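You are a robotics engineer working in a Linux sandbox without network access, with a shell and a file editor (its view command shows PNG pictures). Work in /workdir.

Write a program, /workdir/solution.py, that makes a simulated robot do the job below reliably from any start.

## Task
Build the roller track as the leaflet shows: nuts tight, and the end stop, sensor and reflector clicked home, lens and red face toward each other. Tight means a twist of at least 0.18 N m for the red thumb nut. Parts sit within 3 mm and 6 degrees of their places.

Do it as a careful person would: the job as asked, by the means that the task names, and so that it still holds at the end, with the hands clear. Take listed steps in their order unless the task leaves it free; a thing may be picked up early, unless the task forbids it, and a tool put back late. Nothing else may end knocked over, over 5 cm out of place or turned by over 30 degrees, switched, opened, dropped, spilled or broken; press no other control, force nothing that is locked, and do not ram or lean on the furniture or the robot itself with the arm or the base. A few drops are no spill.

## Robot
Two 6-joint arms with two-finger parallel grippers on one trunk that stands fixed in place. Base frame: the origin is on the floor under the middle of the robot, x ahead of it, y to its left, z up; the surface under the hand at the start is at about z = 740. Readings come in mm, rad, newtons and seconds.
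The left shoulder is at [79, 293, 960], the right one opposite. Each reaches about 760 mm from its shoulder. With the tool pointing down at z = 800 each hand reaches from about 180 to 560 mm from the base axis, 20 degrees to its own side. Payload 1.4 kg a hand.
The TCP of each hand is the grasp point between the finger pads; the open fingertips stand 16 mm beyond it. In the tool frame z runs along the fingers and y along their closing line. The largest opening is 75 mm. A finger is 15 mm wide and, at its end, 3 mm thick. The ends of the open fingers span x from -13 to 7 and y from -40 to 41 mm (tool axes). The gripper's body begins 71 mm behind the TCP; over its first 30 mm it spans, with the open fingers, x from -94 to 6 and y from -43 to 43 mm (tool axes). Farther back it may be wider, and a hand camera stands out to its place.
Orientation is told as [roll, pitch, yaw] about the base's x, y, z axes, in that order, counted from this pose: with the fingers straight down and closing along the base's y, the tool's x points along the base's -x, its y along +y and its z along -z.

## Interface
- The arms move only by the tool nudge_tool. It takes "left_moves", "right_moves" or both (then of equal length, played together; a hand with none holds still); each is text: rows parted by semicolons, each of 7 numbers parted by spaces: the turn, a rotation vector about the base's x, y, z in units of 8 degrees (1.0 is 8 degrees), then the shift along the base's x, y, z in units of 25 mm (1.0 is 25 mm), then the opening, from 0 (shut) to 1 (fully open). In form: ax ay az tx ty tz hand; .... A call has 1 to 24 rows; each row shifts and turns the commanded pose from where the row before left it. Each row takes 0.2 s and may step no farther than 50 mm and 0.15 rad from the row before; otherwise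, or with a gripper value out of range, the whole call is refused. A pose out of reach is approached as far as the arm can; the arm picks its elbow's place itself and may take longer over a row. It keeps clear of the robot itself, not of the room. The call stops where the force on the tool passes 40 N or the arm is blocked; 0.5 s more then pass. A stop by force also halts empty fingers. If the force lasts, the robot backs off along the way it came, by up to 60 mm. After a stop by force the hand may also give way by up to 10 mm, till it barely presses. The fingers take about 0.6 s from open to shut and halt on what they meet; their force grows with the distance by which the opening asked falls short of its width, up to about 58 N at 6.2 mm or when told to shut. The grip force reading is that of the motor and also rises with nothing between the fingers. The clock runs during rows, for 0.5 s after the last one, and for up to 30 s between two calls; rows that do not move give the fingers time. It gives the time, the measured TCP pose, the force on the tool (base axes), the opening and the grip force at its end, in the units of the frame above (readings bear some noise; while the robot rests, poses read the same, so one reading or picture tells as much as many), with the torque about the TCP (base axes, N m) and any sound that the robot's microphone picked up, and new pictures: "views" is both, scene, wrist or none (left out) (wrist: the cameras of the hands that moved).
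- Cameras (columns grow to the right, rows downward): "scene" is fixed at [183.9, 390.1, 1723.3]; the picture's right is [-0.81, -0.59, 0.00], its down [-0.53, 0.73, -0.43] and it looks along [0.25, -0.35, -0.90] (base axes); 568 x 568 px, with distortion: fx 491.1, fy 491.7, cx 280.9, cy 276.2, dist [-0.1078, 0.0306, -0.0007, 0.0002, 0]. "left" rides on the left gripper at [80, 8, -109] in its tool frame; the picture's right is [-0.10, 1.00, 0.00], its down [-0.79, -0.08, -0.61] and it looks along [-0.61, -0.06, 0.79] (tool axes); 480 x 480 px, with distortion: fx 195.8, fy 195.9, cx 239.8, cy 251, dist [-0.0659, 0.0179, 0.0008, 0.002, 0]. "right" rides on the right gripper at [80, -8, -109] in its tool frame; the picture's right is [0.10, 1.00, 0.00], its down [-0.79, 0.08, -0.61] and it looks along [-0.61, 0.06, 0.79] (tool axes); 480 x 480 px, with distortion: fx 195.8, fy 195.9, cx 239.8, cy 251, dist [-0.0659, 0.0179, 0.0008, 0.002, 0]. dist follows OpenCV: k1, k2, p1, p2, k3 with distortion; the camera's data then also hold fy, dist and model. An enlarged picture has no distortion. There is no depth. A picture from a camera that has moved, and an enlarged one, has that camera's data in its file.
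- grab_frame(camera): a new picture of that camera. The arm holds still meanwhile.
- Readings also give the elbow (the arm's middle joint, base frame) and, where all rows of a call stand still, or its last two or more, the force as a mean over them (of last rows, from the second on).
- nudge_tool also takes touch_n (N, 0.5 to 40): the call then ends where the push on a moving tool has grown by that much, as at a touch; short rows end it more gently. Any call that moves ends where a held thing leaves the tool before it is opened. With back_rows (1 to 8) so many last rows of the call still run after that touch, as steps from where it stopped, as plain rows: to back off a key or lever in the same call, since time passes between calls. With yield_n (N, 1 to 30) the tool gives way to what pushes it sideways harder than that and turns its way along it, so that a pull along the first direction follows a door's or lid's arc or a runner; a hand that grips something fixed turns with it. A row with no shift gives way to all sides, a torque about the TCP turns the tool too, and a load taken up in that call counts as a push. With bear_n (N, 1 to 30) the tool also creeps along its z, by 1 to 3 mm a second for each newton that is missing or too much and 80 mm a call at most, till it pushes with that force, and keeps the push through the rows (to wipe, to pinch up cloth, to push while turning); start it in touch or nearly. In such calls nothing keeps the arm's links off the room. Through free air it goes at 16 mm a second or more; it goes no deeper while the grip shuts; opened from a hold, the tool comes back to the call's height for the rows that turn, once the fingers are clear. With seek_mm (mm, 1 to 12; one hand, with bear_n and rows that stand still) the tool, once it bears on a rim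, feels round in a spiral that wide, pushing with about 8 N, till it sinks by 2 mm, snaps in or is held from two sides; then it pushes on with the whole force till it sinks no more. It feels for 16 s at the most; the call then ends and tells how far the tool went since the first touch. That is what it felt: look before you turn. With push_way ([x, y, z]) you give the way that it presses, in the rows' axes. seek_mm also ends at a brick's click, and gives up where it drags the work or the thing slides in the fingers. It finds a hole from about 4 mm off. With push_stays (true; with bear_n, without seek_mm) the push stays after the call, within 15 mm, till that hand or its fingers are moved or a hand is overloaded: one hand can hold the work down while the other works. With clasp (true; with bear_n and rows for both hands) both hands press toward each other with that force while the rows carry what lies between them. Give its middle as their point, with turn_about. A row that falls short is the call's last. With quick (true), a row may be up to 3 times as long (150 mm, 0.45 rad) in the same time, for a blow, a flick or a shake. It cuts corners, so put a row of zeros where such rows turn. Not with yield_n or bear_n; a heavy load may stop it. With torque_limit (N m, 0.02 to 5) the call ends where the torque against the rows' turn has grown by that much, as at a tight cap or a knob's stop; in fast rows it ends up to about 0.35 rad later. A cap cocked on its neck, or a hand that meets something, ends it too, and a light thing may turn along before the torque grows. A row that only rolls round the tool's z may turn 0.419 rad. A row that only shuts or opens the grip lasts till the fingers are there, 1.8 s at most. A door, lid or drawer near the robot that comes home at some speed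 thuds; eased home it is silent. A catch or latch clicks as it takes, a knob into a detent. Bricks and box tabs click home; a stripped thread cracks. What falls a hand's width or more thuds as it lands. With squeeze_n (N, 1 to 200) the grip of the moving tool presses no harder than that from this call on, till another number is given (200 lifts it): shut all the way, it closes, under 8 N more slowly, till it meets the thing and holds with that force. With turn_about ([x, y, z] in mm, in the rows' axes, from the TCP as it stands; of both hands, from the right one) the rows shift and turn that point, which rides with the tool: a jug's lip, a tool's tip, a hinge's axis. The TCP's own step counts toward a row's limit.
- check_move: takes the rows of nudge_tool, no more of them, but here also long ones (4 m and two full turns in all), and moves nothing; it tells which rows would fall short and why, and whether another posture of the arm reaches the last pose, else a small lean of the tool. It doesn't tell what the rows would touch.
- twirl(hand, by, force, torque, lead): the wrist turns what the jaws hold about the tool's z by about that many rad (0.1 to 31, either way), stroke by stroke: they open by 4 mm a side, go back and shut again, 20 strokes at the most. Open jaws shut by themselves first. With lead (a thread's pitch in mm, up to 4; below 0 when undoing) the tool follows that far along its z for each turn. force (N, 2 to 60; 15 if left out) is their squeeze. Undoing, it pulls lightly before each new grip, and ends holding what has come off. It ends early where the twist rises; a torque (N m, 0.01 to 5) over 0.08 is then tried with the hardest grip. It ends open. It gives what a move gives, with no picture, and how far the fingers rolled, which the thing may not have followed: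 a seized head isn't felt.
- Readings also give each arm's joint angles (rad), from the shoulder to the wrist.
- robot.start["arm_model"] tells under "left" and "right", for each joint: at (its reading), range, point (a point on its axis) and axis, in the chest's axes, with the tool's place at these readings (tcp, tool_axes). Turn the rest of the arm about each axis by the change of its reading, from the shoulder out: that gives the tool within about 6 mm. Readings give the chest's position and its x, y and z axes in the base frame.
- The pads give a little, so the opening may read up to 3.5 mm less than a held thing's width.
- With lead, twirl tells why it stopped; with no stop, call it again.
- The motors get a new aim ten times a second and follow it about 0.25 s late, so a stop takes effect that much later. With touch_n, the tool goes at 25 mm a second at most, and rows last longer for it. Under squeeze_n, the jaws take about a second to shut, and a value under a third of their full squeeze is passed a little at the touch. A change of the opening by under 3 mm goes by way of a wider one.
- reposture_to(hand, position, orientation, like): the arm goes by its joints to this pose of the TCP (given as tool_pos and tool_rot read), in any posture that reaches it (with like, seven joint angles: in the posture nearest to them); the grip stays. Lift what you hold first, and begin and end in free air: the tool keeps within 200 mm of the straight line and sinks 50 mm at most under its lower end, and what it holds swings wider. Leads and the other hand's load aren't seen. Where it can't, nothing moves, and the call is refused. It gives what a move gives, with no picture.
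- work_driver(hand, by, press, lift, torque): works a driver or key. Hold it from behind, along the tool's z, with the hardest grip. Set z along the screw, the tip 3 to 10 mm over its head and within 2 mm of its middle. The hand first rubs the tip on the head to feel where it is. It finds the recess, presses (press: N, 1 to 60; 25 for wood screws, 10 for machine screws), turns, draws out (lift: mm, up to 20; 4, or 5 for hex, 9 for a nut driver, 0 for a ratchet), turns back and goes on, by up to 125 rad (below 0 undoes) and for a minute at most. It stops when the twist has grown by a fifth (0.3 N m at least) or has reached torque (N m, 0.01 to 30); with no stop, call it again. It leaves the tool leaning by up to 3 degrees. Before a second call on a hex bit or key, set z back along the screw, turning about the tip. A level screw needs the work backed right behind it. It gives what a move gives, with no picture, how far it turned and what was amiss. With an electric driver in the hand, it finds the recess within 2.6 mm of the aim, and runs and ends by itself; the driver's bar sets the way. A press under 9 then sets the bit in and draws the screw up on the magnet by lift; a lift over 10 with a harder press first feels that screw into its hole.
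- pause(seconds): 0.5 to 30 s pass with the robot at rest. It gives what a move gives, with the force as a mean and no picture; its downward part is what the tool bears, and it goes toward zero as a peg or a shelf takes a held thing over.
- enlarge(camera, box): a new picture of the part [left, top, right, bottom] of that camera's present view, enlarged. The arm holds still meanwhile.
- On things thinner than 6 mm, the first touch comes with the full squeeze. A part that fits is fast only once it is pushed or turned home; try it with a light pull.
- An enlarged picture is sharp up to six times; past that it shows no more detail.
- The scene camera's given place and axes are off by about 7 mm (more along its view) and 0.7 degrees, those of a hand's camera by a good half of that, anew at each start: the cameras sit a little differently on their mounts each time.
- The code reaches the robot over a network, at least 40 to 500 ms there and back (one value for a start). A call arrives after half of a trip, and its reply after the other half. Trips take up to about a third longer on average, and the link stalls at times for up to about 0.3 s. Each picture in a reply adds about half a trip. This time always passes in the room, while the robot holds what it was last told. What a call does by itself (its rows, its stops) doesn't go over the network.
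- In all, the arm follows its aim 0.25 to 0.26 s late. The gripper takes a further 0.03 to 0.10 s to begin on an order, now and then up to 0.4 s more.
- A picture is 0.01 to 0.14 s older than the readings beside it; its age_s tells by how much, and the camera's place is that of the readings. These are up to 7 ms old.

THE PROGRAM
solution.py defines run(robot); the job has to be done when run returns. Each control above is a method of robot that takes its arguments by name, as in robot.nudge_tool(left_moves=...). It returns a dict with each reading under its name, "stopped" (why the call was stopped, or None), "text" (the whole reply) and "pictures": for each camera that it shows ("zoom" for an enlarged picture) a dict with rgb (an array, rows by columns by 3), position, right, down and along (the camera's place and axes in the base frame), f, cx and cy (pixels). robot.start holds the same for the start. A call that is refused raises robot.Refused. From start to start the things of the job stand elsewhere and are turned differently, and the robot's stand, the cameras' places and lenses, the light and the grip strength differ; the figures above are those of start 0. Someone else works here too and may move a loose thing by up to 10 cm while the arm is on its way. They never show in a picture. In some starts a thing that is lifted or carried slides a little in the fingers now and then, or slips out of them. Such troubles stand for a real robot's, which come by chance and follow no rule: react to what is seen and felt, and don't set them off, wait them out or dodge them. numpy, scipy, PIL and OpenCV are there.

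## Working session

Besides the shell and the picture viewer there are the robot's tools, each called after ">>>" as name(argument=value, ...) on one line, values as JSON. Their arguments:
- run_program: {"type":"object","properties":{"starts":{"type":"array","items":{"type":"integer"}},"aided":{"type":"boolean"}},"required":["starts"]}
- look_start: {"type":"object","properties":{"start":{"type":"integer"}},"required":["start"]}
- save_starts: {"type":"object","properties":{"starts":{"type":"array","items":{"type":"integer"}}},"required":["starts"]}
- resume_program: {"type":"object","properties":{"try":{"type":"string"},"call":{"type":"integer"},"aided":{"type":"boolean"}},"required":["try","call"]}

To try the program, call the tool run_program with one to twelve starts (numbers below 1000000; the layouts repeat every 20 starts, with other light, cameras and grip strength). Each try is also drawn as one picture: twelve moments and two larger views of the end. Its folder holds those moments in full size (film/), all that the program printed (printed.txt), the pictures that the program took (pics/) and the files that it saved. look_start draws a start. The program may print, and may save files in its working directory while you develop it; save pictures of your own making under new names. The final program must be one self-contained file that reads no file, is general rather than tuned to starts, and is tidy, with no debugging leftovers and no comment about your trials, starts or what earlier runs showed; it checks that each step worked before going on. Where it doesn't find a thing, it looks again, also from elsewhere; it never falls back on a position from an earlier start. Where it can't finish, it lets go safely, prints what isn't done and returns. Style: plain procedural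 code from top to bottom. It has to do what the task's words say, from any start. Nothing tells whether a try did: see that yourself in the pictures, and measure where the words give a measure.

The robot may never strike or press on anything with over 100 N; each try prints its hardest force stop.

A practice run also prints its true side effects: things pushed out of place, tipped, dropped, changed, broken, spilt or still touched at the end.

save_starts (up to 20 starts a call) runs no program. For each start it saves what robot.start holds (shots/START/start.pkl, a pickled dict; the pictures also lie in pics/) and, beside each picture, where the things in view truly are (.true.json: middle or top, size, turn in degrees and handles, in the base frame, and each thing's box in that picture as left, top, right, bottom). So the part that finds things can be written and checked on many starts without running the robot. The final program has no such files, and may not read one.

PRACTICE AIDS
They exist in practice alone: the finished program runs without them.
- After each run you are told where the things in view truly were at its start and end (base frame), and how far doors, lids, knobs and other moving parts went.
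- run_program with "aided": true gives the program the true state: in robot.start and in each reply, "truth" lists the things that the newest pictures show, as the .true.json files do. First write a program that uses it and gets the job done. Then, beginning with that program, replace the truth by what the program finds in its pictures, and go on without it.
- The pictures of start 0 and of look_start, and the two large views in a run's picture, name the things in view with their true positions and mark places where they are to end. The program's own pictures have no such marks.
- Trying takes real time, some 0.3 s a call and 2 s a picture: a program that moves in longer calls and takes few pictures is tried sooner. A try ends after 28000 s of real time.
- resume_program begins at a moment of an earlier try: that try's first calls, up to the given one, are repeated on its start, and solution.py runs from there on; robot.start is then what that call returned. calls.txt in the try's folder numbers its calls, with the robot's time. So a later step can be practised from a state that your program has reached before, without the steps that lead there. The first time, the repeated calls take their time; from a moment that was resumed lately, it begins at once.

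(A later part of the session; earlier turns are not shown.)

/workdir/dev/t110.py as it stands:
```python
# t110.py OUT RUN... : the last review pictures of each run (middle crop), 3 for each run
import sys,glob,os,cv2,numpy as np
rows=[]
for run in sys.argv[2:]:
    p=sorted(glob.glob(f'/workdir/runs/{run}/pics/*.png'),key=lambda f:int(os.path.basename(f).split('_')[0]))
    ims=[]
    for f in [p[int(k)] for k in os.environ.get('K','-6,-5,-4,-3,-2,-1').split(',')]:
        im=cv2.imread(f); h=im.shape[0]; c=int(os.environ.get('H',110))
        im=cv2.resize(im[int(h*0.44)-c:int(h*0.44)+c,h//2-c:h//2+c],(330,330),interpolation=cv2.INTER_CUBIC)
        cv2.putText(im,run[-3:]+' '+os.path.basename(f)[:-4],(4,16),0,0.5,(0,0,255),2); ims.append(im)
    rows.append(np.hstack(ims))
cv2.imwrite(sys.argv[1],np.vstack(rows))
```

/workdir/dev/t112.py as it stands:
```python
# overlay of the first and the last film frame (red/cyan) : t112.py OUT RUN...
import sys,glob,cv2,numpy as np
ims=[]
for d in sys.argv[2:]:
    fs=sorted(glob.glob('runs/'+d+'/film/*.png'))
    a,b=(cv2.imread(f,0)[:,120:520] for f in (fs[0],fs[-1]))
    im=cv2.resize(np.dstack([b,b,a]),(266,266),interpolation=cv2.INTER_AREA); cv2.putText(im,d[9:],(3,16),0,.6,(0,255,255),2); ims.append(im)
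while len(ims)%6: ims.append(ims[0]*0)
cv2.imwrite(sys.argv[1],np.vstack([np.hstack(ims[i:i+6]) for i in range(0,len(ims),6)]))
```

View /workdir/tmp/m.png

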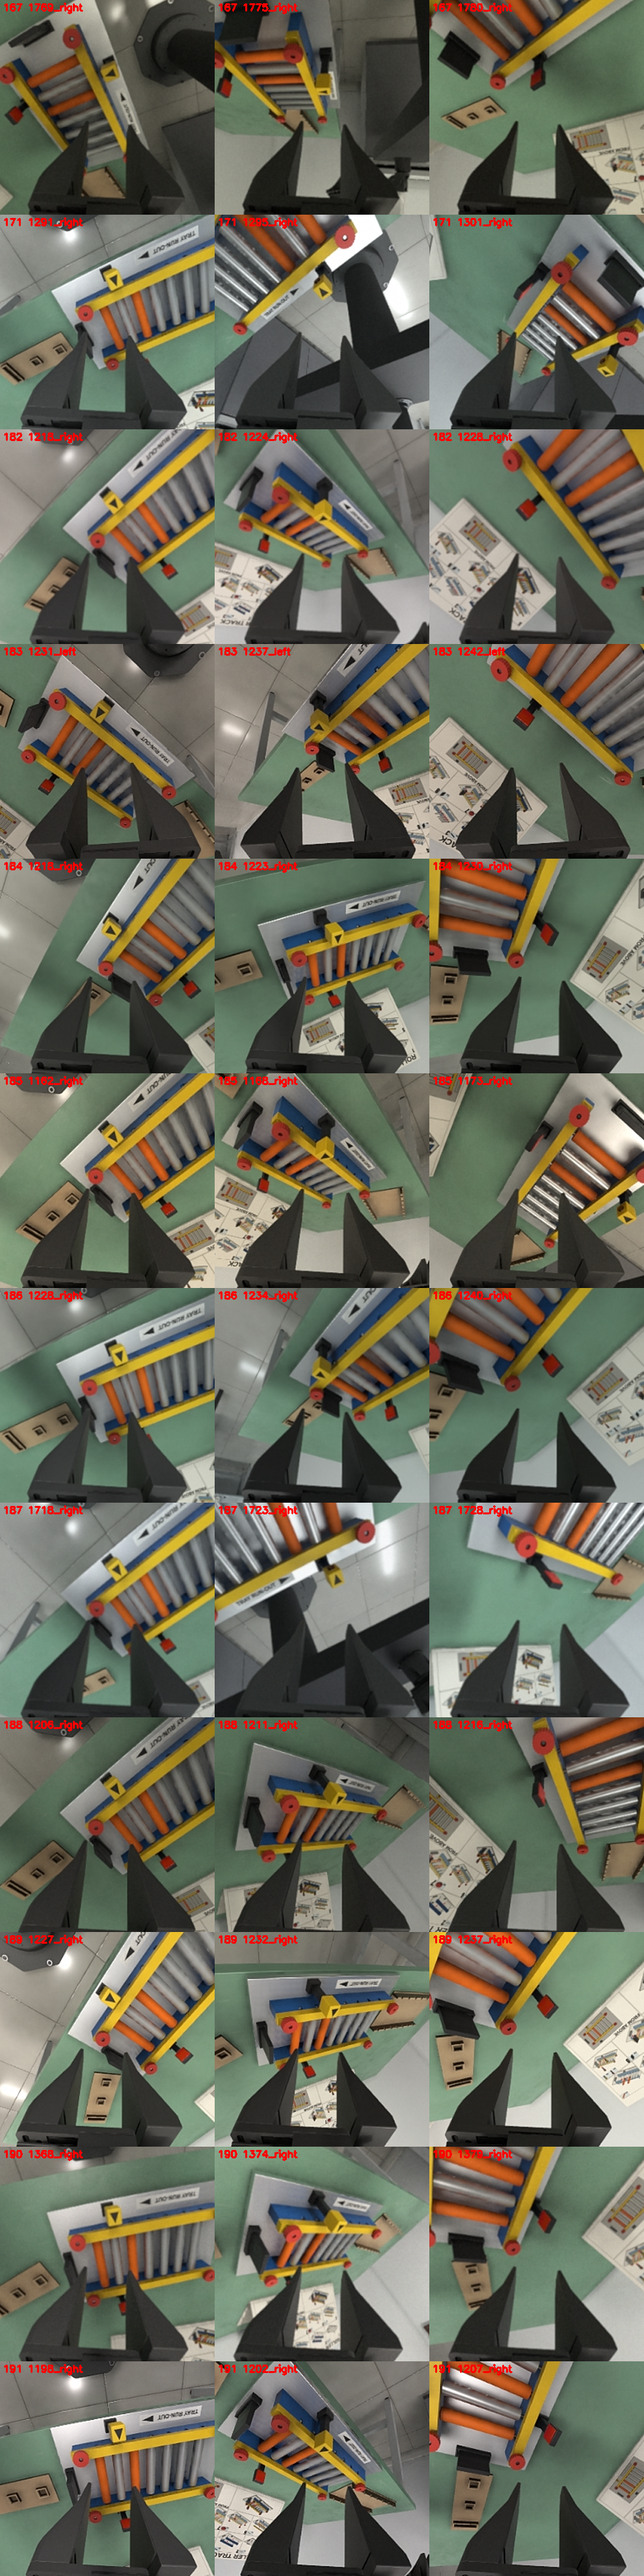

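View /workdir/tmp/m2.png

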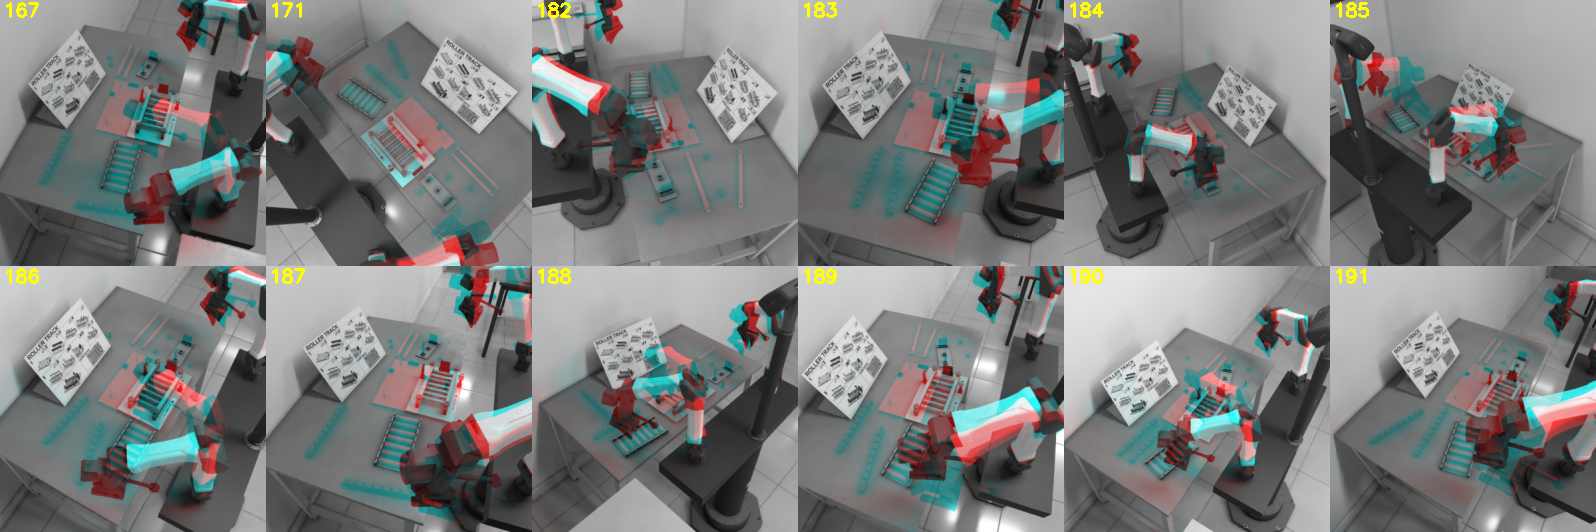

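>>> run_program(starts=[172,173,174,175,176,177,178,179,180,181])

```text
start 172: the program ran to its end; ended at 1813 s after 1146 calls; force stops 0; side effects: none; picture: runs/048_start172/film.png
truly, at the start (base frame, mm): notched rail middle [695.0, 317.0, 757.0], turned -84.0 degrees; guide strip middle [686.0, -400.0, 746.0], turned -96.0 degrees; notched rail middle [567.0, 362.0, 757.0], turned -67.0 degrees; guide strip middle [532.0, -354.0, 746.0], turned 90.0 degrees; steel roller middle [409.0, 347.0, 760.0], turned -86.0 degrees; steel roller middle [404.0, 419.0, 760.0], turned -86.0 degrees; steel roller middle [418.0, 204.0, 760.0], turned -86.0 degrees; steel roller middle [411.0, 311.0, 760.0], turned -86.0 degrees; orange roller middle [416.0, 240.0, 760.0], turned -86.0 degrees; steel roller middle [414.0, 276.0, 760.0], turned -86.0 degrees; orange roller middle [406.0, 383.0, 760.0], turned -86.0 degrees; red thumb nut middle [609.0, -364.0, 747.0], turned -118.0 degrees; red thumb nut middle [348.0, -204.0, 747.0], turned 105.0 degrees; red thumb nut middle [335.0, -493.0, 747.0], turned 119.0 degrees; red thumb nut middle [343.0, -371.0, 747.0], turned 56.0 degrees; end stop middle [437.0, -405.0, 776.0], turned -92.0 degrees
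truly, at the end (base frame, mm): notched rail middle [394.0, -28.0, 769.0], turned -91.0 degrees; guide strip middle [394.0, -30.0, 792.0], turned 90.0 degrees; notched rail middle [518.0, -30.0, 769.0], turned -91.0 degrees; guide strip middle [520.0, -31.0, 792.0], turned -91.0 degrees; steel roller middle [457.0, 35.0, 779.0], turned -91.0 degrees; steel roller middle [456.0, 68.0, 779.0], turned -91.0 degrees; steel roller middle [454.0, -92.0, 779.0], turned -91.0 degrees; steel roller middle [455.0, 4.0, 779.0], turned -91.0 degrees; orange roller middle [454.0, -125.0, 779.0], turned -91.0 degrees; steel roller middle [455.0, -29.0, 779.0], turned -91.0 degrees; orange roller middle [455.0, -61.0, 779.0], turned -90.0 degrees; red thumb nut middle [393.0, -154.0, 805.0], turned 163.0 degrees; red thumb nut middle [520.0, 94.0, 805.0], turned -82.0 degrees; red thumb nut middle [517.0, -155.0, 805.0], turned -29.0 degrees; red thumb nut middle [396.0, 96.0, 805.0], turned 40.0 degrees; end stop middle [455.0, -186.0, 782.0], turned -90.0 degrees
The nut 2 is tight at 0.67 N m.
The nut 1 is tight at 0.55 N m.
The nut 4 is tight at 0.52 N m.
The nut 3 is tight at 0.60 N m.
A step has to be repeated, as the fingers missed the sensor.

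start 173: the program ran to its end; ended at 1896 s after 1128 calls; force stops 0; side effects: none; picture: runs/048_start173/film.png
truly, at the start (base frame, mm): notched rail middle [618.0, 384.0, 757.0], turned -90.0 degrees; guide strip middle [589.0, -340.0, 746.0], turned -94.0 degrees; notched rail middle [722.0, 426.0, 757.0], turned 111.0 degrees; guide strip middle [687.0, -327.0, 746.0], turned 74.0 degrees; steel roller middle [453.0, 423.0, 760.0], turned -86.0 degrees; steel roller middle [447.0, 494.0, 760.0], turned -86.0 degrees; steel roller middle [464.0, 280.0, 760.0], turned -86.0 degrees; steel roller middle [455.0, 387.0, 760.0], turned -86.0 degrees; orange roller middle [461.0, 315.0, 760.0], turned -86.0 degrees; steel roller middle [458.0, 352.0, 760.0], turned -86.0 degrees; orange roller middle [450.0, 458.0, 760.0], turned -86.0 degrees; red thumb nut middle [519.0, -198.0, 747.0], turned 84.0 degrees; red thumb nut middle [518.0, -466.0, 747.0], turned -155.0 degrees; red thumb nut middle [539.0, -323.0, 747.0], turned 17.0 degrees; red thumb nut middle [353.0, -88.0, 747.0], turned -74.0 degrees; end stop middle [431.0, -372.0, 776.0], turned -89.0 degrees
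truly, at the end (base frame, mm): notched rail middle [516.0, 22.0, 769.0], turned 90.0 degrees; guide strip middle [515.0, 21.0, 792.0], turned 90.0 degrees; notched rail middle [391.0, 21.0, 769.0], turned -90.0 degrees; guide strip middle [392.0, 20.0, 792.0], turned 90.0 degrees; steel roller middle [452.0, 85.0, 779.0], turned -90.0 degrees; steel roller middle [452.0, 117.0, 779.0], turned -90.0 degrees; steel roller middle [452.0, -42.0, 779.0], turned -90.0 degrees; steel roller middle [452.0, 54.0, 779.0], turned -90.0 degrees; orange roller middle [455.0, -74.0, 779.0], turned -90.0 degrees; steel roller middle [452.0, 22.0, 779.0], turned -90.0 degrees; orange roller middle [453.0, -11.0, 779.0], turned -90.0 degrees; red thumb nut middle [391.0, 145.0, 805.0], turned 139.0 degrees; red thumb nut middle [393.0, -105.0, 805.0], turned -132.0 degrees; red thumb nut middle [517.0, -104.0, 805.0], turned -6.0 degrees; red thumb nut middle [515.0, 146.0, 805.0], turned 27.0 degrees; end stop middle [455.0, -136.0, 782.0], turned -89.0 degrees
The nut 2 is tight at 0.62 N m.
The nut 1 is tight at 0.63 N m.
The nut 3 is tight at 0.60 N m.
The nut 4 is tight at 0.69 N m.

start 174: the program ran to its end; ended at 1838 s after 1170 calls; force stops 0; side effects: none; picture: runs/048_start174/film.png
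truly, at the start (base frame, mm): notched rail middle [584.0, 423.0, 757.0], turned -87.0 degrees; guide strip middle [617.0, -273.0, 746.0], turned -93.0 degrees; notched rail middle [685.0, 432.0, 757.0], turned -87.0 degrees; guide strip middle [742.0, -335.0, 746.0], turned 107.0 degrees; steel roller middle [403.0, 436.0, 760.0], turned -73.0 degrees; steel roller middle [382.0, 504.0, 760.0], turned -73.0 degrees; steel roller middle [445.0, 299.0, 760.0], turned -73.0 degrees; steel roller middle [414.0, 401.0, 760.0], turned -73.0 degrees; orange roller middle [435.0, 332.0, 760.0], turned -73.0 degrees; steel roller middle [424.0, 368.0, 760.0], turned -73.0 degrees; orange roller middle [392.0, 470.0, 760.0], turned -73.0 degrees; red thumb nut middle [348.0, 135.0, 747.0], turned -95.0 degrees; red thumb nut middle [541.0, -416.0, 747.0], turned 9.0 degrees; red thumb nut middle [364.0, -143.0, 747.0], turned 30.0 degrees; red thumb nut middle [553.0, -168.0, 747.0], turned 144.0 degrees; end stop middle [439.0, -308.0, 776.0], turned -94.0 degrees
truly, at the end (base frame, mm): notched rail middle [491.0, 72.0, 769.0], turned 92.0 degrees; guide strip middle [492.0, 73.0, 792.0], turned -88.0 degrees; notched rail middle [367.0, 69.0, 769.0], turned 92.0 degrees; guide strip middle [368.0, 67.0, 792.0], turned -89.0 degrees; steel roller middle [428.0, 135.0, 779.0], turned -88.0 degrees; steel roller middle [426.0, 167.0, 779.0], turned -88.0 degrees; steel roller middle [431.0, 7.0, 779.0], turned -88.0 degrees; steel roller middle [428.0, 103.0, 779.0], turned -88.0 degrees; orange roller middle [433.0, -25.0, 779.0], turned -88.0 degrees; steel roller middle [430.0, 71.0, 779.0], turned -88.0 degrees; orange roller middle [430.0, 39.0, 779.0], turned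 -88.0 degrees; red thumb nut middle [488.0, 197.0, 805.0], turned 103.0 degrees; red thumb nut middle [372.0, -57.0, 805.0], turned 78.0 degrees; red thumb nut middle [364.0, 193.0, 805.0], turned 91.0 degrees; red thumb nut middle [496.0, -53.0, 805.0], turned 85.0 degrees; end stop middle [435.0, -86.0, 782.0], turned -88.0 degrees
The nut 4 is tight at 0.76 N m.
The nut 1 is tight at 0.81 N m.
The nut 3 is tight at 0.75 N m.
The nut 2 is tight at 0.68 N m.

start 175: the program ran to its end; ended at 1977 s after 1198 calls; force stops 0; side effects: none; picture: runs/048_start175/film.png
truly, at the start (base frame, mm): notched rail middle [605.0, 261.0, 757.0], turned -93.0 degrees; guide strip middle [696.0, -251.0, 746.0], turned 78.0 degrees; notched rail middle [661.0, 302.0, 757.0], turned 89.0 degrees; guide strip middle [599.0, -422.0, 746.0], turned 77.0 degrees; steel roller middle [435.0, 313.0, 760.0], turned -83.0 degrees; steel roller middle [426.0, 384.0, 760.0], turned -83.0 degrees; steel roller middle [453.0, 171.0, 760.0], turned -83.0 degrees; steel roller middle [440.0, 277.0, 760.0], turned -83.0 degrees; orange roller middle [449.0, 205.0, 760.0], turned -83.0 degrees; steel roller middle [444.0, 242.0, 760.0], turned -83.0 degrees; orange roller middle [431.0, 348.0, 760.0], turned -83.0 degrees; red thumb nut middle [353.0, -82.0, 747.0], turned -156.0 degrees; red thumb nut middle [489.0, -463.0, 747.0], turned 1.0 degrees; red thumb nut middle [367.0, -519.0, 747.0], turned -124.0 degrees; red thumb nut middle [462.0, -519.0, 747.0], turned -139.0 degrees; end stop middle [425.0, -455.0, 776.0], turned -90.0 degrees
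truly, at the end (base frame, mm): notched rail middle [492.0, -78.0, 769.0], turned -90.0 degrees; guide strip middle [367.0, -79.0, 792.0], turned 90.0 degrees; notched rail middle [367.0, -77.0, 769.0], turned -90.0 degrees; guide strip middle [492.0, -80.0, 792.0], turned -91.0 degrees; steel roller middle [428.0, -14.0, 779.0], turned -91.0 degrees; steel roller middle [429.0, 19.0, 779.0], turned -90.0 degrees; steel roller middle [427.0, -141.0, 779.0], turned -90.0 degrees; steel roller middle [427.0, -45.0, 779.0], turned -91.0 degrees; orange roller middle [428.0, -174.0, 779.0], turned -90.0 degrees; steel roller middle [427.0, -77.0, 779.0], turned -90.0 degrees; orange roller middle [428.0, -110.0, 779.0], turned -90.0 degrees; red thumb nut middle [493.0, 46.0, 805.0], turned -75.0 degrees; red thumb nut middle [491.0, -204.0, 805.0], turned -107.0 degrees; red thumb nut middle [369.0, 47.0, 805.0], turned -85.0 degrees; red thumb nut middle [367.0, -203.0, 805.0], turned -130.0 degrees; end stop middle [429.0, -235.0, 782.0], turned -91.0 degrees
A step has to be repeated, as the arm did not get there: stopped in row 7 (left hand): the held thing left the tool; the commanded pose is now the measured one.
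A step has to be repeated, as the fingers missed the strip 1.
The nut 1 is tight at 0.70 N m.
The nut 3 is tight at 0.65 N m.
The nut 4 is tight at 0.53 N m.
The nut 2 is tight at 0.50 N m.

start 176: the program ran to its end; ended at 2175 s after 1219 calls; force stops 0; side effects: none; picture: runs/048_start176/film.png
truly, at the start (base frame, mm): notched rail middle [559.0, 417.0, 757.0], turned 91.0 degrees; guide strip middle [570.0, -260.0, 746.0], turned -87.0 degrees; notched rail middle [628.0, 419.0, 757.0], turned -84.0 degrees; guide strip middle [706.0, -351.0, 746.0], turned -104.0 degrees; steel roller middle [430.0, 441.0, 760.0], turned -93.0 degrees; steel roller middle [433.0, 513.0, 760.0], turned -93.0 degrees; steel roller middle [423.0, 298.0, 760.0], turned -93.0 degrees; steel roller middle [428.0, 405.0, 760.0], turned -93.0 degrees; orange roller middle [425.0, 333.0, 760.0], turned -93.0 degrees; steel roller middle [427.0, 370.0, 760.0], turned -93.0 degrees; orange roller middle [431.0, 477.0, 760.0], turned -93.0 degrees; red thumb nut middle [491.0, -410.0, 747.0], turned 111.0 degrees; red thumb nut middle [505.0, -202.0, 747.0], turned 148.0 degrees; red thumb nut middle [348.0, -296.0, 747.0], turned 111.0 degrees; red thumb nut middle [507.0, -271.0, 747.0], turned -119.0 degrees; end stop middle [425.0, -305.0, 776.0], turned -90.0 degrees
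truly, at the end (base frame, mm): notched rail middle [481.0, 73.0, 769.0], turned 90.0 degrees; guide strip middle [482.0, 73.0, 792.0], turned 90.0 degrees; notched rail middle [357.0, 72.0, 769.0], turned 90.0 degrees; guide strip middle [358.0, 71.0, 792.0], turned -90.0 degrees; steel roller middle [419.0, 137.0, 779.0], turned -90.0 degrees; steel roller middle [419.0, 168.0, 779.0], turned -90.0 degrees; steel roller middle [419.0, 9.0, 779.0], turned -89.0 degrees; steel roller middle [420.0, 105.0, 779.0], turned -90.0 degrees; orange roller middle [419.0, -23.0, 779.0], turned -90.0 degrees; steel roller middle [420.0, 73.0, 779.0], turned -89.0 degrees; orange roller middle [421.0, 41.0, 779.0], turned -89.0 degrees; red thumb nut middle [483.0, -53.0, 805.0], turned 105.0 degrees; red thumb nut middle [357.0, 197.0, 805.0], turned 148.0 degrees; red thumb nut middle [481.0, 197.0, 805.0], turned 42.0 degrees; red thumb nut middle [359.0, -53.0, 805.0], turned 22.0 degrees; end stop middle [421.0, -84.0, 782.0], turned -90.0 degrees
A step has to be repeated, as the nut 2 had moved.
The nut 4 is tight at 0.74 N m.
The nut 2 is tight at 0.68 N m.
A step has to be repeated, as the fingers missed the nut 3.
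The nut 3 is tight at 0.67 N m.
The nut 1 is tight at 0.74 N m.

start 177: the program ran to its end; ended at 2305 s after 1209 calls; force stops 0; side effects: none; picture: runs/048_start177/film.png
truly, at the start (base frame, mm): notched rail middle [699.0, 224.0, 757.0], turned 91.0 degrees; guide strip middle [602.0, -412.0, 746.0], turned -94.0 degrees; notched rail middle [638.0, 265.0, 757.0], turned -89.0 degrees; guide strip middle [694.0, -427.0, 746.0], turned 72.0 degrees; steel roller middle [496.0, 305.0, 760.0], turned -114.0 degrees; steel roller middle [526.0, 371.0, 760.0], turned -114.0 degrees; steel roller middle [437.0, 174.0, 760.0], turned -114.0 degrees; steel roller middle [481.0, 272.0, 760.0], turned -114.0 degrees; orange roller middle [452.0, 206.0, 760.0], turned -114.0 degrees; steel roller middle [467.0, 240.0, 760.0], turned -114.0 degrees; orange roller middle [511.0, 338.0, 760.0], turned -114.0 degrees; red thumb nut middle [677.0, -95.0, 747.0], turned 167.0 degrees; red thumb nut middle [343.0, -83.0, 747.0], turned 88.0 degrees; red thumb nut middle [685.0, -212.0, 747.0], turned -94.0 degrees; red thumb nut middle [401.0, -540.0, 747.0], turned -11.0 degrees; end stop middle [512.0, -456.0, 776.0], turned -70.0 degrees
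truly, at the end (base frame, mm): notched rail middle [365.0, -80.0, 769.0], turned -90.0 degrees; guide strip middle [490.0, -82.0, 792.0], turned 90.0 degrees; notched rail middle [490.0, -80.0, 769.0], turned 90.0 degrees; guide strip middle [365.0, -82.0, 792.0], turned 90.0 degrees; steel roller middle [427.0, -16.0, 779.0], turned -90.0 degrees; steel roller middle [426.0, 16.0, 779.0], turned -90.0 degrees; steel roller middle [425.0, -144.0, 779.0], turned -90.0 degrees; steel roller middle [426.0, -48.0, 779.0], turned -90.0 degrees; orange roller middle [428.0, -176.0, 779.0], turned -90.0 degrees; steel roller middle [425.0, -80.0, 779.0], turned -90.0 degrees; orange roller middle [426.0, -112.0, 779.0], turned -90.0 degrees; red thumb nut middle [365.0, -206.0, 805.0], turned -54.0 degrees; red thumb nut middle [490.0, 44.0, 805.0], turned 82.0 degrees; red thumb nut middle [489.0, -206.0, 805.0], turned -137.0 degrees; red thumb nut middle [366.0, 44.0, 805.0], turned -169.0 degrees; end stop middle [427.0, -237.0, 782.0], turned -90.0 degrees
A step has to be repeated, as the nut 1 had moved.
The nut 1 is tight at 0.62 N m.
The nut 2 is tight at 0.63 N m.
The nut 3 is tight at 0.60 N m.
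The nut 4 is tight at 0.69 N m.

start 178: the program ran to its end; ended at 2202 s after 1246 calls; force stops 0; side effects: none; picture: runs/048_start178/film.png
truly, at the start (base frame, mm): notched rail middle [596.0, 385.0, 757.0], turned 96.0 degrees; guide strip middle [588.0, -319.0, 746.0], turned -86.0 degrees; notched rail middle [778.0, 452.0, 757.0], turned 128.0 degrees; guide strip middle [656.0, -322.0, 746.0], turned -89.0 degrees; steel roller middle [418.0, 399.0, 760.0], turned -69.0 degrees; steel roller middle [392.0, 466.0, 760.0], turned -69.0 degrees; steel roller middle [470.0, 265.0, 760.0], turned -69.0 degrees; steel roller middle [431.0, 365.0, 760.0], turned -69.0 degrees; orange roller middle [458.0, 298.0, 760.0], turned -69.0 degrees; steel roller middle [444.0, 333.0, 760.0], turned -69.0 degrees; orange roller middle [405.0, 433.0, 760.0], turned -69.0 degrees; red thumb nut middle [336.0, -358.0, 747.0], turned 83.0 degrees; red thumb nut middle [406.0, -473.0, 747.0], turned -48.0 degrees; red thumb nut middle [717.0, -410.0, 747.0], turned -131.0 degrees; red thumb nut middle [507.0, -446.0, 747.0], turned -27.0 degrees; end stop middle [421.0, -341.0, 776.0], turned -97.0 degrees
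truly, at the end (base frame, mm): notched rail middle [509.0, 21.0, 769.0], turned 91.0 degrees; guide strip middle [508.0, 20.0, 792.0], turned 90.0 degrees; notched rail middle [384.0, 20.0, 769.0], turned 90.0 degrees; guide strip middle [384.0, 18.0, 792.0], turned 90.0 degrees; steel roller middle [448.0, 85.0, 779.0], turned -89.0 degrees; steel roller middle [446.0, 116.0, 779.0], turned -90.0 degrees; steel roller middle [447.0, -44.0, 779.0], turned -89.0 degrees; steel roller middle [444.0, 53.0, 779.0], turned -90.0 degrees; orange roller middle [445.0, -76.0, 779.0], turned -90.0 degrees; steel roller middle [444.0, 20.0, 779.0], turned -90.0 degrees; orange roller middle [446.0, -12.0, 779.0], turned -90.0 degrees; red thumb nut middle [508.0, 145.0, 805.0], turned -120.0 degrees; red thumb nut middle [384.0, 144.0, 805.0], turned 64.0 degrees; red thumb nut middle [385.0, -106.0, 805.0], turned -134.0 degrees; red thumb nut middle [509.0, -105.0, 805.0], turned 163.0 degrees; end stop middle [448.0, -137.0, 782.0], turned -90.0 degrees
A step has to be repeated, as the arm did not get there: stopped in row 7 (left hand): the held thing left the tool; the commanded pose is now the measured one.
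A step has to be repeated, as a part has slipped out.
A step has to be repeated, as the arm did not get there: stopped in row 2 (right hand): the held thing left the tool; the commanded pose is now the measured one.
The nut 3 is tight at 0.65 N m.
The nut 2 is tight at 0.48 N m.
The nut 1 is tight at 0.61 N m.
The nut 4 is tight at 0.52 N m.

start 179: the program ran to its end; ended at 1816 s after 1113 calls; force stops 0; side effects: none; picture: runs/048_start179/film.png
truly, at the start (base frame, mm): notched rail middle [576.0, 356.0, 757.0], turned -89.0 degrees; guide strip middle [345.0, -267.0, 746.0], turned 91.0 degrees; notched rail middle [641.0, 353.0, 757.0], turned -95.0 degrees; guide strip middle [513.0, -509.0, 746.0], turned 4.0 degrees; steel roller middle [441.0, 379.0, 760.0], turned -93.0 degrees; steel roller middle [444.0, 451.0, 760.0], turned -93.0 degrees; steel roller middle [434.0, 236.0, 760.0], turned -93.0 degrees; steel roller middle [439.0, 343.0, 760.0], turned -93.0 degrees; orange roller middle [435.0, 271.0, 760.0], turned -93.0 degrees; steel roller middle [437.0, 308.0, 760.0], turned -93.0 degrees; orange roller middle [443.0, 415.0, 760.0], turned -93.0 degrees; red thumb nut middle [332.0, -454.0, 747.0], turned 2.0 degrees; red thumb nut middle [645.0, -259.0, 747.0], turned 41.0 degrees; red thumb nut middle [591.0, -317.0, 747.0], turned 126.0 degrees; end stop middle [425.0, -387.0, 776.0], turned -97.0 degrees; yellow sensor middle [453.0, -359.0, 785.0], turned -63.0 degrees
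truly, at the end (base frame, mm): notched rail middle [509.0, -26.0, 769.0], turned 91.0 degrees; guide strip middle [386.0, -30.0, 792.0], turned -89.0 degrees; notched rail middle [384.0, -28.0, 769.0], turned -89.0 degrees; guide strip middle [508.0, -28.0, 792.0], turned 91.0 degrees; steel roller middle [446.0, 37.0, 779.0], turned -89.0 degrees; steel roller middle [445.0, 68.0, 779.0], turned -89.0 degrees; steel roller middle [447.0, -91.0, 779.0], turned -89.0 degrees; steel roller middle [445.0, 5.0, 779.0], turned -89.0 degrees; orange roller middle [448.0, -123.0, 779.0], turned -89.0 degrees; steel roller middle [446.0, -27.0, 779.0], turned -89.0 degrees; orange roller middle [446.0, -59.0, 779.0], turned -89.0 degrees; red thumb nut middle [508.0, 98.0, 805.0], turned -68.0 degrees; red thumb nut middle [511.0, -152.0, 805.0], turned 6.0 degrees; red thumb nut middle [387.0, -154.0, 805.0], turned 160.0 degrees; red thumb nut middle [384.0, 96.0, 805.0], turned 126.0 degrees; end stop middle [449.0, -184.0, 782.0], turned -89.0 degrees
A step has to be repeated, as the strip 1 had moved.
The nut 1 is tight at 0.69 N m.
The nut 3 is tight at 0.54 N m.
The nut 2 is tight at 0.67 N m.
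The nut 4 is tight at 0.56 N m.

start 180: the program ran to its end; ended at 1838 s after 1209 calls; force stops 0; side effects: none; picture: runs/048_start180/film.png
truly, at the start (base frame, mm): notched rail middle [576.0, 264.0, 757.0], turned 90.0 degrees; guide strip middle [585.0, -435.0, 746.0], turned -91.0 degrees; notched rail middle [690.0, 228.0, 757.0], turned -92.0 degrees; guide strip middle [633.0, -439.0, 746.0], turned -85.0 degrees; steel roller middle [447.0, 334.0, 760.0], turned -87.0 degrees; steel roller middle [443.0, 406.0, 760.0], turned -87.0 degrees; steel roller middle [453.0, 191.0, 760.0], turned -87.0 degrees; steel roller middle [448.0, 298.0, 760.0], turned -87.0 degrees; orange roller middle [451.0, 227.0, 760.0], turned -87.0 degrees; steel roller middle [450.0, 263.0, 760.0], turned -87.0 degrees; orange roller middle [445.0, 370.0, 760.0], turned -87.0 degrees; red thumb nut middle [714.0, -304.0, 747.0], turned -17.0 degrees; red thumb nut middle [729.0, -128.0, 747.0], turned 149.0 degrees; red thumb nut middle [324.0, -303.0, 747.0], turned 20.0 degrees; red thumb nut middle [429.0, -575.0, 747.0], turned -2.0 degrees; end stop middle [428.0, -454.0, 776.0], turned -89.0 degrees
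truly, at the end (base frame, mm): notched rail middle [495.0, -80.0, 769.0], turned 91.0 degrees; guide strip middle [494.0, -81.0, 792.0], turned 91.0 degrees; notched rail middle [370.0, -82.0, 769.0], turned -89.0 degrees; guide strip middle [370.0, -82.0, 792.0], turned 91.0 degrees; steel roller middle [430.0, -17.0, 779.0], turned -89.0 degrees; steel roller middle [432.0, 15.0, 779.0], turned -89.0 degrees; steel roller middle [431.0, -145.0, 779.0], turned -89.0 degrees; steel roller middle [432.0, -50.0, 779.0], turned -89.0 degrees; orange roller middle [432.0, -177.0, 779.0], turned -89.0 degrees; steel roller middle [430.0, -81.0, 779.0], turned -89.0 degrees; orange roller middle [433.0, -113.0, 779.0], turned -89.0 degrees; red thumb nut middle [496.0, -206.0, 805.0], turned -37.0 degrees; red thumb nut middle [372.0, -208.0, 805.0], turned -133.0 degrees; red thumb nut middle [493.0, 44.0, 805.0], turned 108.0 degrees; red thumb nut middle [369.0, 42.0, 805.0], turned -169.0 degrees; end stop middle [435.0, -238.0, 782.0], turned -89.0 degrees
The nut 2 is tight at 0.60 N m.
The nut 1 is tight at 0.65 N m.
The nut 3 is tight at 0.69 N m.
The nut 4 is tight at 0.65 N m.

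start 181: the program ran to its end; ended at 2090 s after 1156 calls; force stops 0; side effects: none; picture: runs/048_start181/film.png
truly, at the start (base frame, mm): notched rail middle [699.0, 367.0, 757.0], turned 83.0 degrees; guide strip middle [745.0, -322.0, 746.0], turned -96.0 degrees; notched rail middle [575.0, 439.0, 757.0], turned -64.0 degrees; guide strip middle [584.0, -351.0, 746.0], turned 94.0 degrees; steel roller middle [390.0, 458.0, 760.0], turned -89.0 degrees; steel roller middle [388.0, 530.0, 760.0], turned -89.0 degrees; steel roller middle [393.0, 315.0, 760.0], turned -89.0 degrees; steel roller middle [390.0, 422.0, 760.0], turned -89.0 degrees; orange roller middle [392.0, 350.0, 760.0], turned -89.0 degrees; steel roller middle [391.0, 387.0, 760.0], turned -89.0 degrees; orange roller middle [389.0, 494.0, 760.0], turned -89.0 degrees; red thumb nut middle [368.0, -212.0, 747.0], turned -75.0 degrees; red thumb nut middle [345.0, -321.0, 747.0], turned -101.0 degrees; red thumb nut middle [380.0, 31.0, 747.0], turned -146.0 degrees; red thumb nut middle [641.0, -171.0, 747.0], turned -104.0 degrees; end stop middle [470.0, -338.0, 776.0], turned -105.0 degrees
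truly, at the end (base frame, mm): notched rail middle [385.0, 68.0, 769.0], turned -89.0 degrees; guide strip middle [385.0, 67.0, 792.0], turned -89.0 degrees; notched rail middle [509.0, 70.0, 769.0], turned -89.0 degrees; guide strip middle [509.0, 69.0, 792.0], turned -89.0 degrees; steel roller middle [445.0, 134.0, 779.0], turned -89.0 degrees; steel roller middle [446.0, 165.0, 779.0], turned -89.0 degrees; steel roller middle [446.0, 6.0, 779.0], turned -89.0 degrees; steel roller middle [445.0, 101.0, 779.0], turned -89.0 degrees; orange roller middle [449.0, -26.0, 779.0], turned -89.0 degrees; steel roller middle [448.0, 69.0, 779.0], turned -89.0 degrees; orange roller middle [448.0, 37.0, 779.0], turned -89.0 degrees; red thumb nut middle [507.0, 195.0, 805.0], turned -106.0 degrees; red thumb nut middle [383.0, 192.0, 805.0], turned -156.0 degrees; red thumb nut middle [512.0, -55.0, 805.0], turned 162.0 degrees; red thumb nut middle [388.0, -58.0, 805.0], turned -119.0 degrees; end stop middle [450.0, -87.0, 782.0], turned -88.0 degrees
The nut 4 is tight at 0.58 N m.
The nut 1 is tight at 0.51 N m.
The nut 2 is tight at 0.43 N m.
The nut 3 is tight at 0.75 N m.
```

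```bash
cd /workdir; K=-6,-4,-2 H=130 timeout 100 python dev/t110.py tmp/m.png $(cd runs; ls -d 048_start*); python dev/t112.py tmp/m2.png $(cd runs; ls -d 048_start*); cmp solution.py tmp/final_047.py && echo unchanged; grep -nE "open\(|pickle|truth|note\(|checkpoint|\.json" solution.py | head; grep -L "Not done\|Given up\|not clear" runs/04[78]_start*/printed.txt | wc -l; grep -l "left the tool\|slipped out" runs/04[78]_start*/printed.txt; grep -l "fingers missed" runs/04[78]_start*/printed.txt; grep -l "strayed" runs/04[78]_start*/printed.txt
```

```text
unchanged
22
runs/047_start167/printed.txt
runs/047_start171/printed.txt
runs/047_start182/printed.txt
runs/047_start188/printed.txt
runs/048_start175/printed.txt
runs/048_start178/printed.txt
runs/047_start167/printed.txt
runs/048_start172/printed.txt
runs/048_start175/printed.txt
runs/048_start176/printed.txt
runs/047_start167/printed.txt
runs/047_start186/printed.txt
runs/047_start187/printed.txt
```

View /workdir/tmp/m.png

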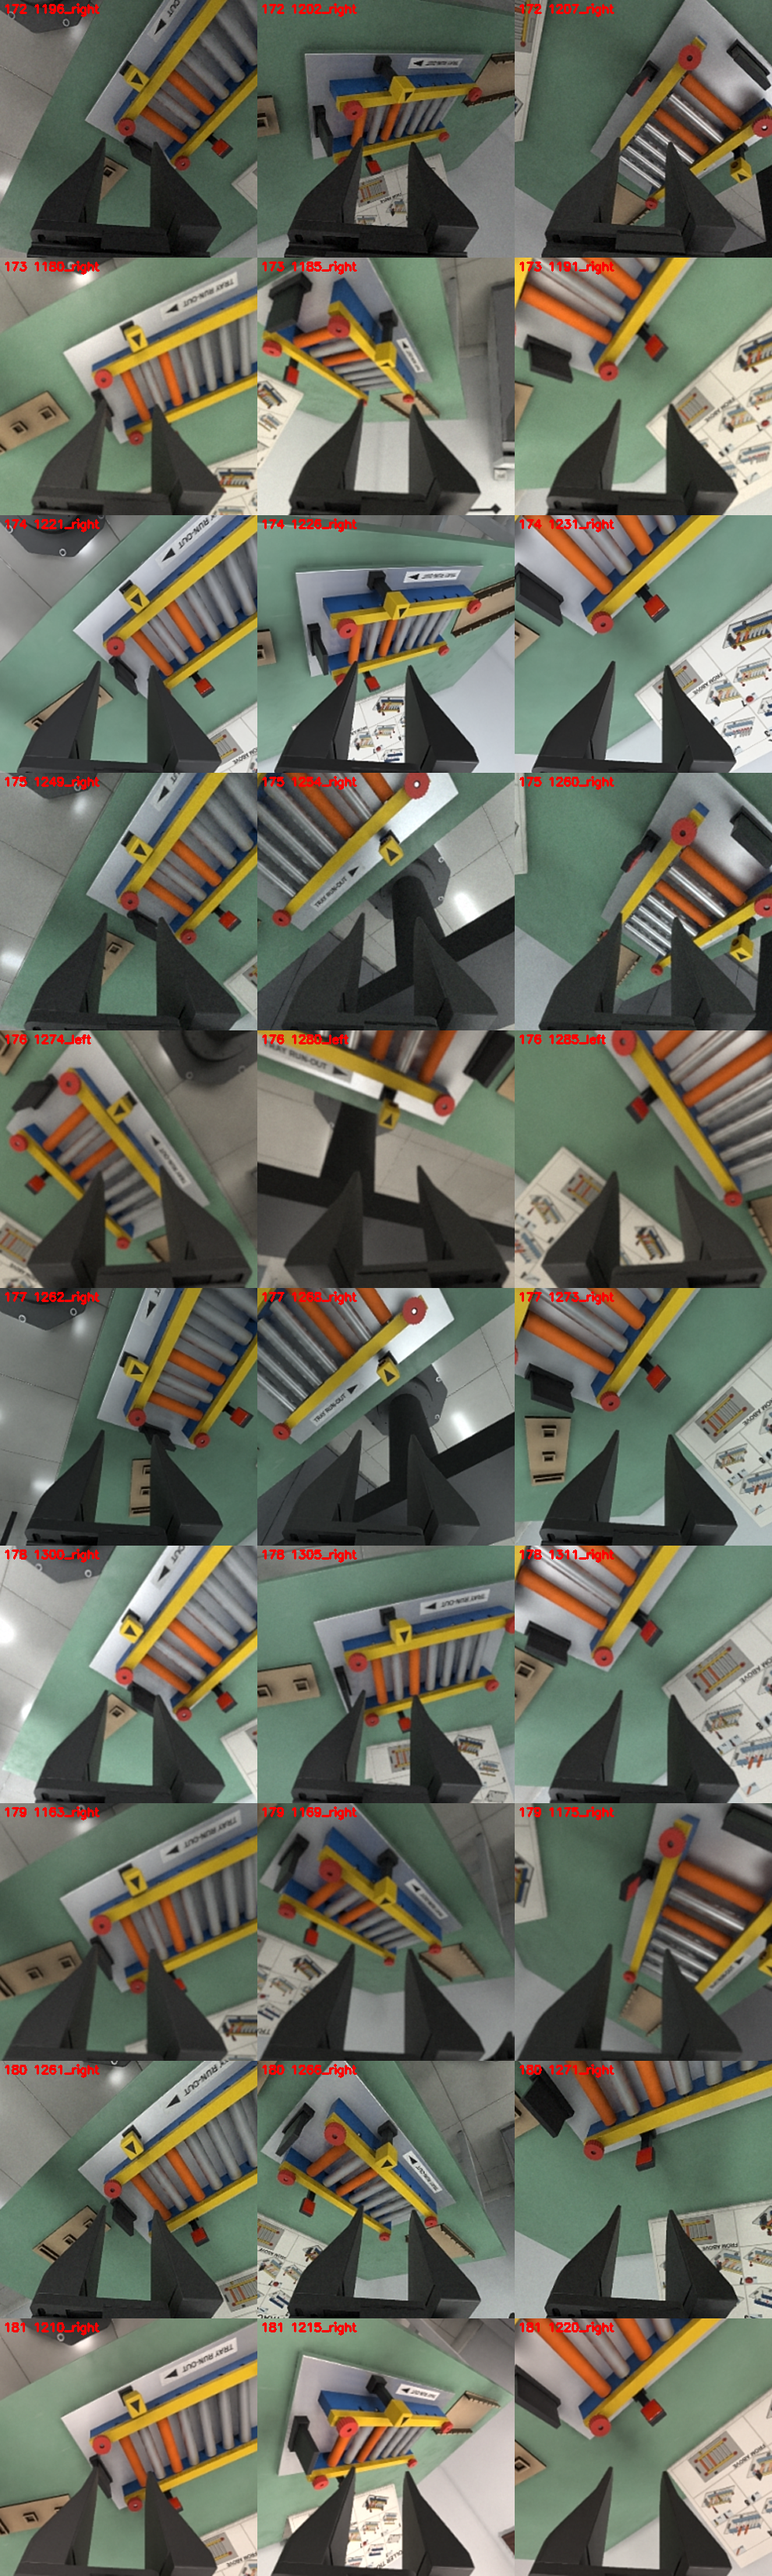

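View /workdir/tmp/m2.png

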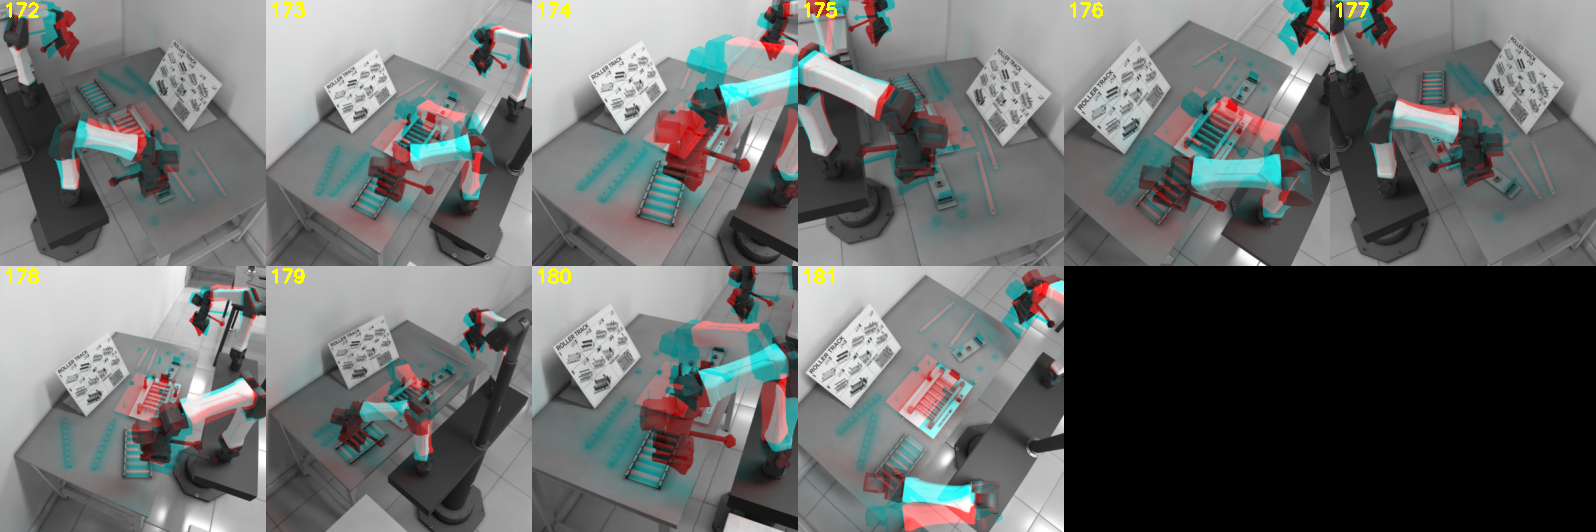

